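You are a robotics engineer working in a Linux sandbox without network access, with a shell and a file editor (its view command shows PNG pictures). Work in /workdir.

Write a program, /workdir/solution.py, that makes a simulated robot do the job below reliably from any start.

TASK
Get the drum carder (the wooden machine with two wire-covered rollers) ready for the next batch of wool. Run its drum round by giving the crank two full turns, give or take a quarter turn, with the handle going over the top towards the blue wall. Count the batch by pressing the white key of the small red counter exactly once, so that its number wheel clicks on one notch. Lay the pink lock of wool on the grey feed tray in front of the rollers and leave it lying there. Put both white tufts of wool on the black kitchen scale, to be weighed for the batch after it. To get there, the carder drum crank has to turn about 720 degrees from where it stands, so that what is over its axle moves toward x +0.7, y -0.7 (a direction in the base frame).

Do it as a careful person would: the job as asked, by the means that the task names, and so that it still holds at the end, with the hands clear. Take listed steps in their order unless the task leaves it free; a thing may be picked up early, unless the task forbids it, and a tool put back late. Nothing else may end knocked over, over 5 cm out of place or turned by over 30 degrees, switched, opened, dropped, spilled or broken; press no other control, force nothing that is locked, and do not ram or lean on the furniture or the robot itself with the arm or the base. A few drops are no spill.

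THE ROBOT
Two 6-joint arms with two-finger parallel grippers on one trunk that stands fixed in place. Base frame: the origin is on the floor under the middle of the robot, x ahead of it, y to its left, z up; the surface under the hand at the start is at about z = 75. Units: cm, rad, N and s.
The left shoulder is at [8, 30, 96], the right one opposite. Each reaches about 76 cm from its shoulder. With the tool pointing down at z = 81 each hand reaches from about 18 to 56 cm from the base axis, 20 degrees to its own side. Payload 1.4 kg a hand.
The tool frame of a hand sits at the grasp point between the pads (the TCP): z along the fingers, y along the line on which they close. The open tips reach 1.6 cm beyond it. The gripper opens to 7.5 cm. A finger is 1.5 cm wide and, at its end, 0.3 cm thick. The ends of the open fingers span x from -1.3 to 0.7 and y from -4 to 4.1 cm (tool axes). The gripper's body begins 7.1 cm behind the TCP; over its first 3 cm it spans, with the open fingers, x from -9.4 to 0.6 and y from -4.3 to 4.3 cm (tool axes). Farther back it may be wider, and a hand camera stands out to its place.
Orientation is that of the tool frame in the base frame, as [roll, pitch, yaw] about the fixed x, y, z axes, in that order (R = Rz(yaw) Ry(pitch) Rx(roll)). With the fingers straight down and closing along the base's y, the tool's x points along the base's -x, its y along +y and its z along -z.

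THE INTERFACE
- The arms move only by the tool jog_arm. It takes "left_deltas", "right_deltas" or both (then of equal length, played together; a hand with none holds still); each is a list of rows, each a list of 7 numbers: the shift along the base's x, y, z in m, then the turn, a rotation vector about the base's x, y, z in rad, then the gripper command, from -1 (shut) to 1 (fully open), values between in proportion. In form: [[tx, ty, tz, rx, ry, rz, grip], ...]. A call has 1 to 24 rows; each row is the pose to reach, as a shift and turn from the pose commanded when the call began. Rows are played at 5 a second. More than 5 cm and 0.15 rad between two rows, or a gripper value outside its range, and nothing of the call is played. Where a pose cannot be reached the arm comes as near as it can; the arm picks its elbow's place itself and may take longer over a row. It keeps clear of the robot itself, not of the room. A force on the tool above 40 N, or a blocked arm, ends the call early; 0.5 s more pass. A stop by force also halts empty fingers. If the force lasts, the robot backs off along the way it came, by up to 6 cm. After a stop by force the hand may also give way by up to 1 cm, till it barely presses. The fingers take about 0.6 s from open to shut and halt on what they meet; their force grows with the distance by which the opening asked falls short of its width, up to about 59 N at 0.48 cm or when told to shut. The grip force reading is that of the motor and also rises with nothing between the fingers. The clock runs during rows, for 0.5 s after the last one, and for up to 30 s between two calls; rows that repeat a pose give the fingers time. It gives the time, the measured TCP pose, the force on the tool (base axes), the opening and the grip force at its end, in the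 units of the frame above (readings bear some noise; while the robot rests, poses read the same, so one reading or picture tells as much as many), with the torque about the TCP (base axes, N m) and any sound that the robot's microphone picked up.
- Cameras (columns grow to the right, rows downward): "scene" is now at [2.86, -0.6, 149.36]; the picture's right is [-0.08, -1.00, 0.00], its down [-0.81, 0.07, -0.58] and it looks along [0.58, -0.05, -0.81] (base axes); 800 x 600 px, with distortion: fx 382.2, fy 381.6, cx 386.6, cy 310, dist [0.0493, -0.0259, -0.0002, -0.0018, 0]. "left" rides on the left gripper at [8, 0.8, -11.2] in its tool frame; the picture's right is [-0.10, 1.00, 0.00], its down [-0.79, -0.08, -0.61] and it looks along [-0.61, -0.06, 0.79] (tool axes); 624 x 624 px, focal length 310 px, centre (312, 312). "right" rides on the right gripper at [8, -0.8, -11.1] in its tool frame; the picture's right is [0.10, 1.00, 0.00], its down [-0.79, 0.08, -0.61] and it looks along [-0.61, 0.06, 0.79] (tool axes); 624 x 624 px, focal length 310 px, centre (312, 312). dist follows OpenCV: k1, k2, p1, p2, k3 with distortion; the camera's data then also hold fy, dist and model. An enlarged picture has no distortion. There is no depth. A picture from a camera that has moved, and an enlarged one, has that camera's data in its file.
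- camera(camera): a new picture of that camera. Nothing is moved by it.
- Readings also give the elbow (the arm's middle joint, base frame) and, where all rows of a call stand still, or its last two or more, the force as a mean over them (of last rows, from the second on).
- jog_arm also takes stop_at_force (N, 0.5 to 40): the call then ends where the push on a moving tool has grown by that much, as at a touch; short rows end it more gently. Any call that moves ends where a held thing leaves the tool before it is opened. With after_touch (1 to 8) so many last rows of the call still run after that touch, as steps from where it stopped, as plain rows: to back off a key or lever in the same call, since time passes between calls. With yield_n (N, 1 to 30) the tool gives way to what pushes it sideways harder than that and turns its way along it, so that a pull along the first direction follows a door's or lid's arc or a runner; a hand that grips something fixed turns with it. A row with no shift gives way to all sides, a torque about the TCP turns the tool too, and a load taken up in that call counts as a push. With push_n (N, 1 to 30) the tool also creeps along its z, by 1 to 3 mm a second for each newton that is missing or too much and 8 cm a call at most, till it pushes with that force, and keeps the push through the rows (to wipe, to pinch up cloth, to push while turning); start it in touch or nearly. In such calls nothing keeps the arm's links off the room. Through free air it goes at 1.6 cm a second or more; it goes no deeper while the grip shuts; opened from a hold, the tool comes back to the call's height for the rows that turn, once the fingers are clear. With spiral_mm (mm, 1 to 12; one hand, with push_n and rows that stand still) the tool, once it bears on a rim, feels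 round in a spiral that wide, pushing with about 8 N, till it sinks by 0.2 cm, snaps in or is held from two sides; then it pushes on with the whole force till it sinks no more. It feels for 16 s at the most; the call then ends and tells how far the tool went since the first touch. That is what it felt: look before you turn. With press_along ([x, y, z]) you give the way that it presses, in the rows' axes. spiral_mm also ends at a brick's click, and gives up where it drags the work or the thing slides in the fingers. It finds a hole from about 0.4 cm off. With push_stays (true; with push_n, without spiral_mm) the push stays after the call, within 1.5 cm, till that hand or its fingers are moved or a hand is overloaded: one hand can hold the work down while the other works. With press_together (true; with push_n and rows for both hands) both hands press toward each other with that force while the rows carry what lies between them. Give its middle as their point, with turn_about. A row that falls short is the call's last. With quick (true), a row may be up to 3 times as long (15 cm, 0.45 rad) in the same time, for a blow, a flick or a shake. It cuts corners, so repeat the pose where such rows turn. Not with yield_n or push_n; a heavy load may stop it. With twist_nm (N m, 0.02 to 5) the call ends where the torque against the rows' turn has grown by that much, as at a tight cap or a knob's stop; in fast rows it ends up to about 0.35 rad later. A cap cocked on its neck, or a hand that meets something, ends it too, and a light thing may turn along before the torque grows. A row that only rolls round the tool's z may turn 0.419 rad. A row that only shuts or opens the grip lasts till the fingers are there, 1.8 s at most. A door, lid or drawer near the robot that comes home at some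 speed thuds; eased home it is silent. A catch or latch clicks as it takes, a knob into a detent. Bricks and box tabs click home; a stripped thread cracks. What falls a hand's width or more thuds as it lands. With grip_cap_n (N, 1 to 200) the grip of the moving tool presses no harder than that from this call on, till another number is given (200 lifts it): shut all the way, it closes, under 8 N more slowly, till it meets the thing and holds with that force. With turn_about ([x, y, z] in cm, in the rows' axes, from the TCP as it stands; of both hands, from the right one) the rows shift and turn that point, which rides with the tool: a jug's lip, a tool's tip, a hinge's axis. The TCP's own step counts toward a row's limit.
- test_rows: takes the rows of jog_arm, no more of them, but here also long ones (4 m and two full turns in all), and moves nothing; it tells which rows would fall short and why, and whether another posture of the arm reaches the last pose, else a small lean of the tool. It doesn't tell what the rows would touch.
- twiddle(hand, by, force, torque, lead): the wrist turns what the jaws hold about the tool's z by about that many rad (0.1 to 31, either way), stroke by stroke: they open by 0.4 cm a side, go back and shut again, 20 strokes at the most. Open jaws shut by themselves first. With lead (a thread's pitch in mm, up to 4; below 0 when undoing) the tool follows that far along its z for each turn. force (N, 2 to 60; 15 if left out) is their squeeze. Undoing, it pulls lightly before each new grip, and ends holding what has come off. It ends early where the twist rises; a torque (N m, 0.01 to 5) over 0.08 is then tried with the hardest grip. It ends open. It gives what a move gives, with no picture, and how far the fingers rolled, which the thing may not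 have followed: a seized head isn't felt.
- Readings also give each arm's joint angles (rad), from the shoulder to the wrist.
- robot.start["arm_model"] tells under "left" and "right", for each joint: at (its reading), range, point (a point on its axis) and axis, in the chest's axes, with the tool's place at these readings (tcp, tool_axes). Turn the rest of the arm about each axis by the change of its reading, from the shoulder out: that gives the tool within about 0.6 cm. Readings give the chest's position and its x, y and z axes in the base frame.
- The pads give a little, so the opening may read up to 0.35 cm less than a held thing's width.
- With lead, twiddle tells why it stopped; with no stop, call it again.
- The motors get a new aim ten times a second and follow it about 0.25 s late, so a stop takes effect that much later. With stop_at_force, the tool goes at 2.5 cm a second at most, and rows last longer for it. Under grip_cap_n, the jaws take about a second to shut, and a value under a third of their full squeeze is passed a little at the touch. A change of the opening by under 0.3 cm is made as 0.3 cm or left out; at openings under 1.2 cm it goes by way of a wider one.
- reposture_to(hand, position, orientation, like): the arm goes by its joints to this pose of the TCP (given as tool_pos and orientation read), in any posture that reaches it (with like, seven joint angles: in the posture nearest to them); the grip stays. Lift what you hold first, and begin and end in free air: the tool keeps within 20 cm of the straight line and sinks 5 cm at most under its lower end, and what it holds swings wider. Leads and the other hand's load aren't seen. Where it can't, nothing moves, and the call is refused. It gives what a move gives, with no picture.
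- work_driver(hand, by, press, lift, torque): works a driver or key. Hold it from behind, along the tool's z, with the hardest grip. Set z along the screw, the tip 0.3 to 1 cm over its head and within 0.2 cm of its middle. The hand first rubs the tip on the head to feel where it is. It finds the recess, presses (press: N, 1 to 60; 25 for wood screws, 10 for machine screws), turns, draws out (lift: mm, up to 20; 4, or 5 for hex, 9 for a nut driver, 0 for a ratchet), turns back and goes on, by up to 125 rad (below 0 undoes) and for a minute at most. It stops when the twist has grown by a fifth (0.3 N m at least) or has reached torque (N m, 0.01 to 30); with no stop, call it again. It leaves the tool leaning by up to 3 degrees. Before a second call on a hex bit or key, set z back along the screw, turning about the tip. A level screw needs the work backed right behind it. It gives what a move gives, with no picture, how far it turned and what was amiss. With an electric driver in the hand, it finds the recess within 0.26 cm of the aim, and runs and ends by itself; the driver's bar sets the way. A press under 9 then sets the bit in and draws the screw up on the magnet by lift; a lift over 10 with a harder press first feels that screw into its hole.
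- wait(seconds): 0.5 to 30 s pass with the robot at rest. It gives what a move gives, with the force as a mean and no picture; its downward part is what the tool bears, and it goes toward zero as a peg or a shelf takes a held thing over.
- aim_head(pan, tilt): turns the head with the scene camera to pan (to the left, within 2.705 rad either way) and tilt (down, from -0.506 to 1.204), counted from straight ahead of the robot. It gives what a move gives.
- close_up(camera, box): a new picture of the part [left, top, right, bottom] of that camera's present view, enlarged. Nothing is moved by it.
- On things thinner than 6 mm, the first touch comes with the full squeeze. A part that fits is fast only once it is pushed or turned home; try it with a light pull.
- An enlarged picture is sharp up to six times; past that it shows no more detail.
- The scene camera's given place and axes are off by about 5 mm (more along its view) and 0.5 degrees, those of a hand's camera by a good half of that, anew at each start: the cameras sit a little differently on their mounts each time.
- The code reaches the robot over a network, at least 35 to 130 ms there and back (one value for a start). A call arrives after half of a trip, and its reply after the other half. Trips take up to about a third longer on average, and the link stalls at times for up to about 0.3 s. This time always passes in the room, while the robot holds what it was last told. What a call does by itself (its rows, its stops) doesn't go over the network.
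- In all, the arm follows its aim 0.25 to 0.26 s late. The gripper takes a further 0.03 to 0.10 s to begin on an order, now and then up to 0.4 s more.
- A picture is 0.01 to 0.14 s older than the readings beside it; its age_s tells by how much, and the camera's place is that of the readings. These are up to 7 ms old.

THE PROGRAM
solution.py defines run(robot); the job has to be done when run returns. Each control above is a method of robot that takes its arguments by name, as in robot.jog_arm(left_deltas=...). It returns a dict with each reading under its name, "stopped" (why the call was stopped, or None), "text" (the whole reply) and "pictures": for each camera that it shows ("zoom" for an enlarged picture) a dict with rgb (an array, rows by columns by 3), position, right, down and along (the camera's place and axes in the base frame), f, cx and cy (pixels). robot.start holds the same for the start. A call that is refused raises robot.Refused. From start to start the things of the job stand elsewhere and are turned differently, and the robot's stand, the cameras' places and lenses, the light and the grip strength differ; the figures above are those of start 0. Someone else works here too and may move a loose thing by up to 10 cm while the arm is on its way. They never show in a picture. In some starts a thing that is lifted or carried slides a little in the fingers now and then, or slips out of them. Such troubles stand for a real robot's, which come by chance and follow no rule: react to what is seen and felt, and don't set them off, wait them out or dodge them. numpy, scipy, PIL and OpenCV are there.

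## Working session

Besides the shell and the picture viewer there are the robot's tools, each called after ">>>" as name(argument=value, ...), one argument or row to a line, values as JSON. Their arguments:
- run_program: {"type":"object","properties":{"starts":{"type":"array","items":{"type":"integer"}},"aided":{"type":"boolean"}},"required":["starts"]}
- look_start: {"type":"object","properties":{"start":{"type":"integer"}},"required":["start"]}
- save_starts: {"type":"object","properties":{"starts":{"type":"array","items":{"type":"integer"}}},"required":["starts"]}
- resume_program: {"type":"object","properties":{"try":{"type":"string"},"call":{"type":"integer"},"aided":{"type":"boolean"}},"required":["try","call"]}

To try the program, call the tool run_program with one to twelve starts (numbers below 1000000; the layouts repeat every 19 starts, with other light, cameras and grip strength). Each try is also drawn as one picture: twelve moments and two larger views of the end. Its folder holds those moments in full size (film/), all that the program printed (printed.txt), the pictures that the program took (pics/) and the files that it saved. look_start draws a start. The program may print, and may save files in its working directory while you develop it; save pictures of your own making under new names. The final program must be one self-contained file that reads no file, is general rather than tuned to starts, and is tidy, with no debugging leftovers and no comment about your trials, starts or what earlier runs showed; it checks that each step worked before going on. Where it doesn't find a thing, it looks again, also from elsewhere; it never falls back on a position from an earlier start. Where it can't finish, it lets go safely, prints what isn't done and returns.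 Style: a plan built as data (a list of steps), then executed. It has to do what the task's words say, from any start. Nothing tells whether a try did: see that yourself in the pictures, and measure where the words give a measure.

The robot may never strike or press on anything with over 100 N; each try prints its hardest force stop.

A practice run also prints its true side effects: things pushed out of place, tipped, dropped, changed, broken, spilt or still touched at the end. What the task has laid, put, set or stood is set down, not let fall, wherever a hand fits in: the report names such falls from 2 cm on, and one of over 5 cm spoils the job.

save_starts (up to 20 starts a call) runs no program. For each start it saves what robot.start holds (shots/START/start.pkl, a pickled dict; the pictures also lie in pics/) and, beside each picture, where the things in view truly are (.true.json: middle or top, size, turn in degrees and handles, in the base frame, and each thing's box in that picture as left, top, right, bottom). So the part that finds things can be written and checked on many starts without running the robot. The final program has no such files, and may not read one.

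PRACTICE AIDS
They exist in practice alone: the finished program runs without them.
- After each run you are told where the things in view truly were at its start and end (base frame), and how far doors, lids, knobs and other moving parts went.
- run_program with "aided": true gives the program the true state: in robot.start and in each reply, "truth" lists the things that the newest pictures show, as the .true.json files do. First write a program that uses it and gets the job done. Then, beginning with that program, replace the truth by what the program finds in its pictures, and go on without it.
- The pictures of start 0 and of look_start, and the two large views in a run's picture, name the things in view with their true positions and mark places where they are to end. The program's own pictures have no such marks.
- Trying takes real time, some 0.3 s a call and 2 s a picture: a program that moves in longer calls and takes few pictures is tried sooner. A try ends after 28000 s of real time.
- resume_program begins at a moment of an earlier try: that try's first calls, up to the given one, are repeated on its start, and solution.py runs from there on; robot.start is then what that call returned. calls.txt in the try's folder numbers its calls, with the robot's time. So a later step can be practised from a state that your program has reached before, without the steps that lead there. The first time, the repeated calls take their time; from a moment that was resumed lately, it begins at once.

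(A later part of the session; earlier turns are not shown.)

```bash
cd /workdir && md5sum solution.py tmp/final_037.py && wc -l solution.py && python -m py_compile solution.py && ls runs | tail -16 && ls runs/038_start114016 && grep -nE "open\(|imwrite|truth|pickle|\.save|DEBUG|start [0-9]" solution.py
```

```text
663fcdaa3d3e5f203feb51d731af80a8  solution.py
663fcdaa3d3e5f203feb51d731af80a8  tmp/final_037.py
1074 solution.py
036_start7097
036_start8111
037_start42
037_start61
038_start114016
038_start133018
038_start152012
038_start171007
038_start190000
038_start19002
038_start209017
038_start228010
038_start38004
038_start57009
038_start76011
038_start95014
calls.txt
film
film.png
pics
printed.txt
solution.py
```

View /workdir/runs/038_start114016/film.png

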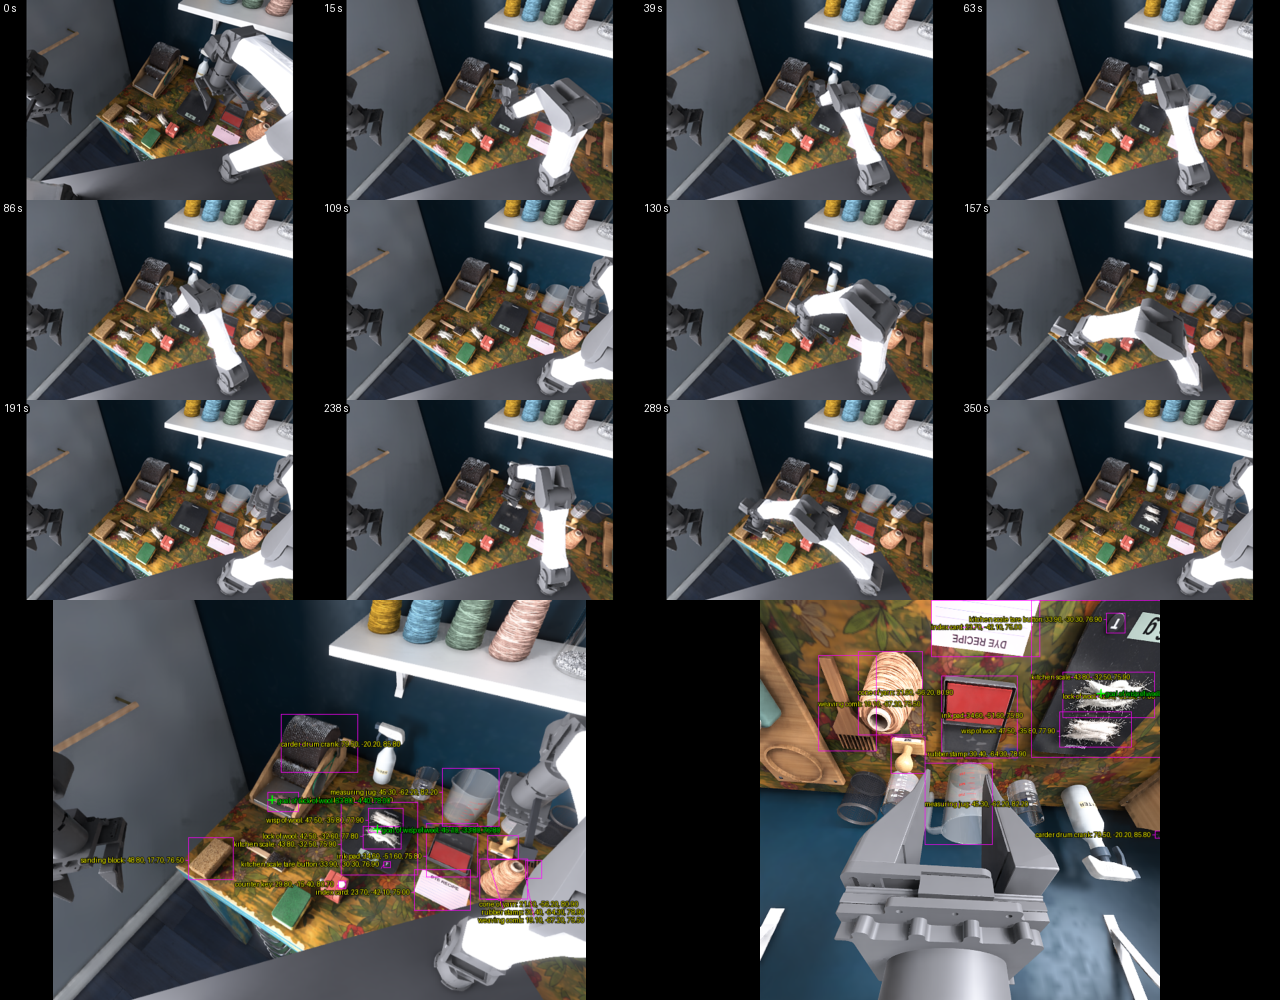

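```bash
cd /workdir && for d in runs/037_* runs/038_*; do echo "== $d $(md5sum < $d/solution.py | cut -c1-8)"; cat $d/printed.txt | cut -c1-200 | head -20; done
```

```text
== runs/037_start42 663fcdaa
turn the crank two full turns: stopped in row 3 (right hand): the arm was blocked (hand on something outside); the commanded pose is now the measured one
All steps are done.
== runs/037_start61 663fcdaa
put the second white tuft on the scale: the wool is not where it was
All steps are done.
== runs/038_start114016 663fcdaa
All steps are done.
== runs/038_start133018 663fcdaa
All steps are done.
== runs/038_start152012 663fcdaa
All steps are done.
== runs/038_start171007 663fcdaa
lay the pink lock on the feed tray: the wool is not where it was
All steps are done.
== runs/038_start190000 663fcdaa
lay the pink lock on the feed tray: the wool is not where it was
All steps are done.
== runs/038_start19002 663fcdaa
All steps are done.
== runs/038_start209017 663fcdaa
All steps are done.
== runs/038_start228010 663fcdaa
lay the pink lock on the feed tray: the wool is not where it was
All steps are done.
== runs/038_start38004 663fcdaa
turn the crank two full turns: stopped in row 3 (right hand): the arm was blocked (hand on something outside); the commanded pose is now the measured one
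lay the pink lock on the feed tray: the wool is not where it was
All steps are done.
== runs/038_start57009 663fcdaa
All steps are done.
== runs/038_start76011 663fcdaa
lay the pink lock on the feed tray: the wool is not where it was
All steps are done.
== runs/038_start95014 663fcdaa
put the second white tuft on the scale: the wool is not where it was
All steps are done.
```

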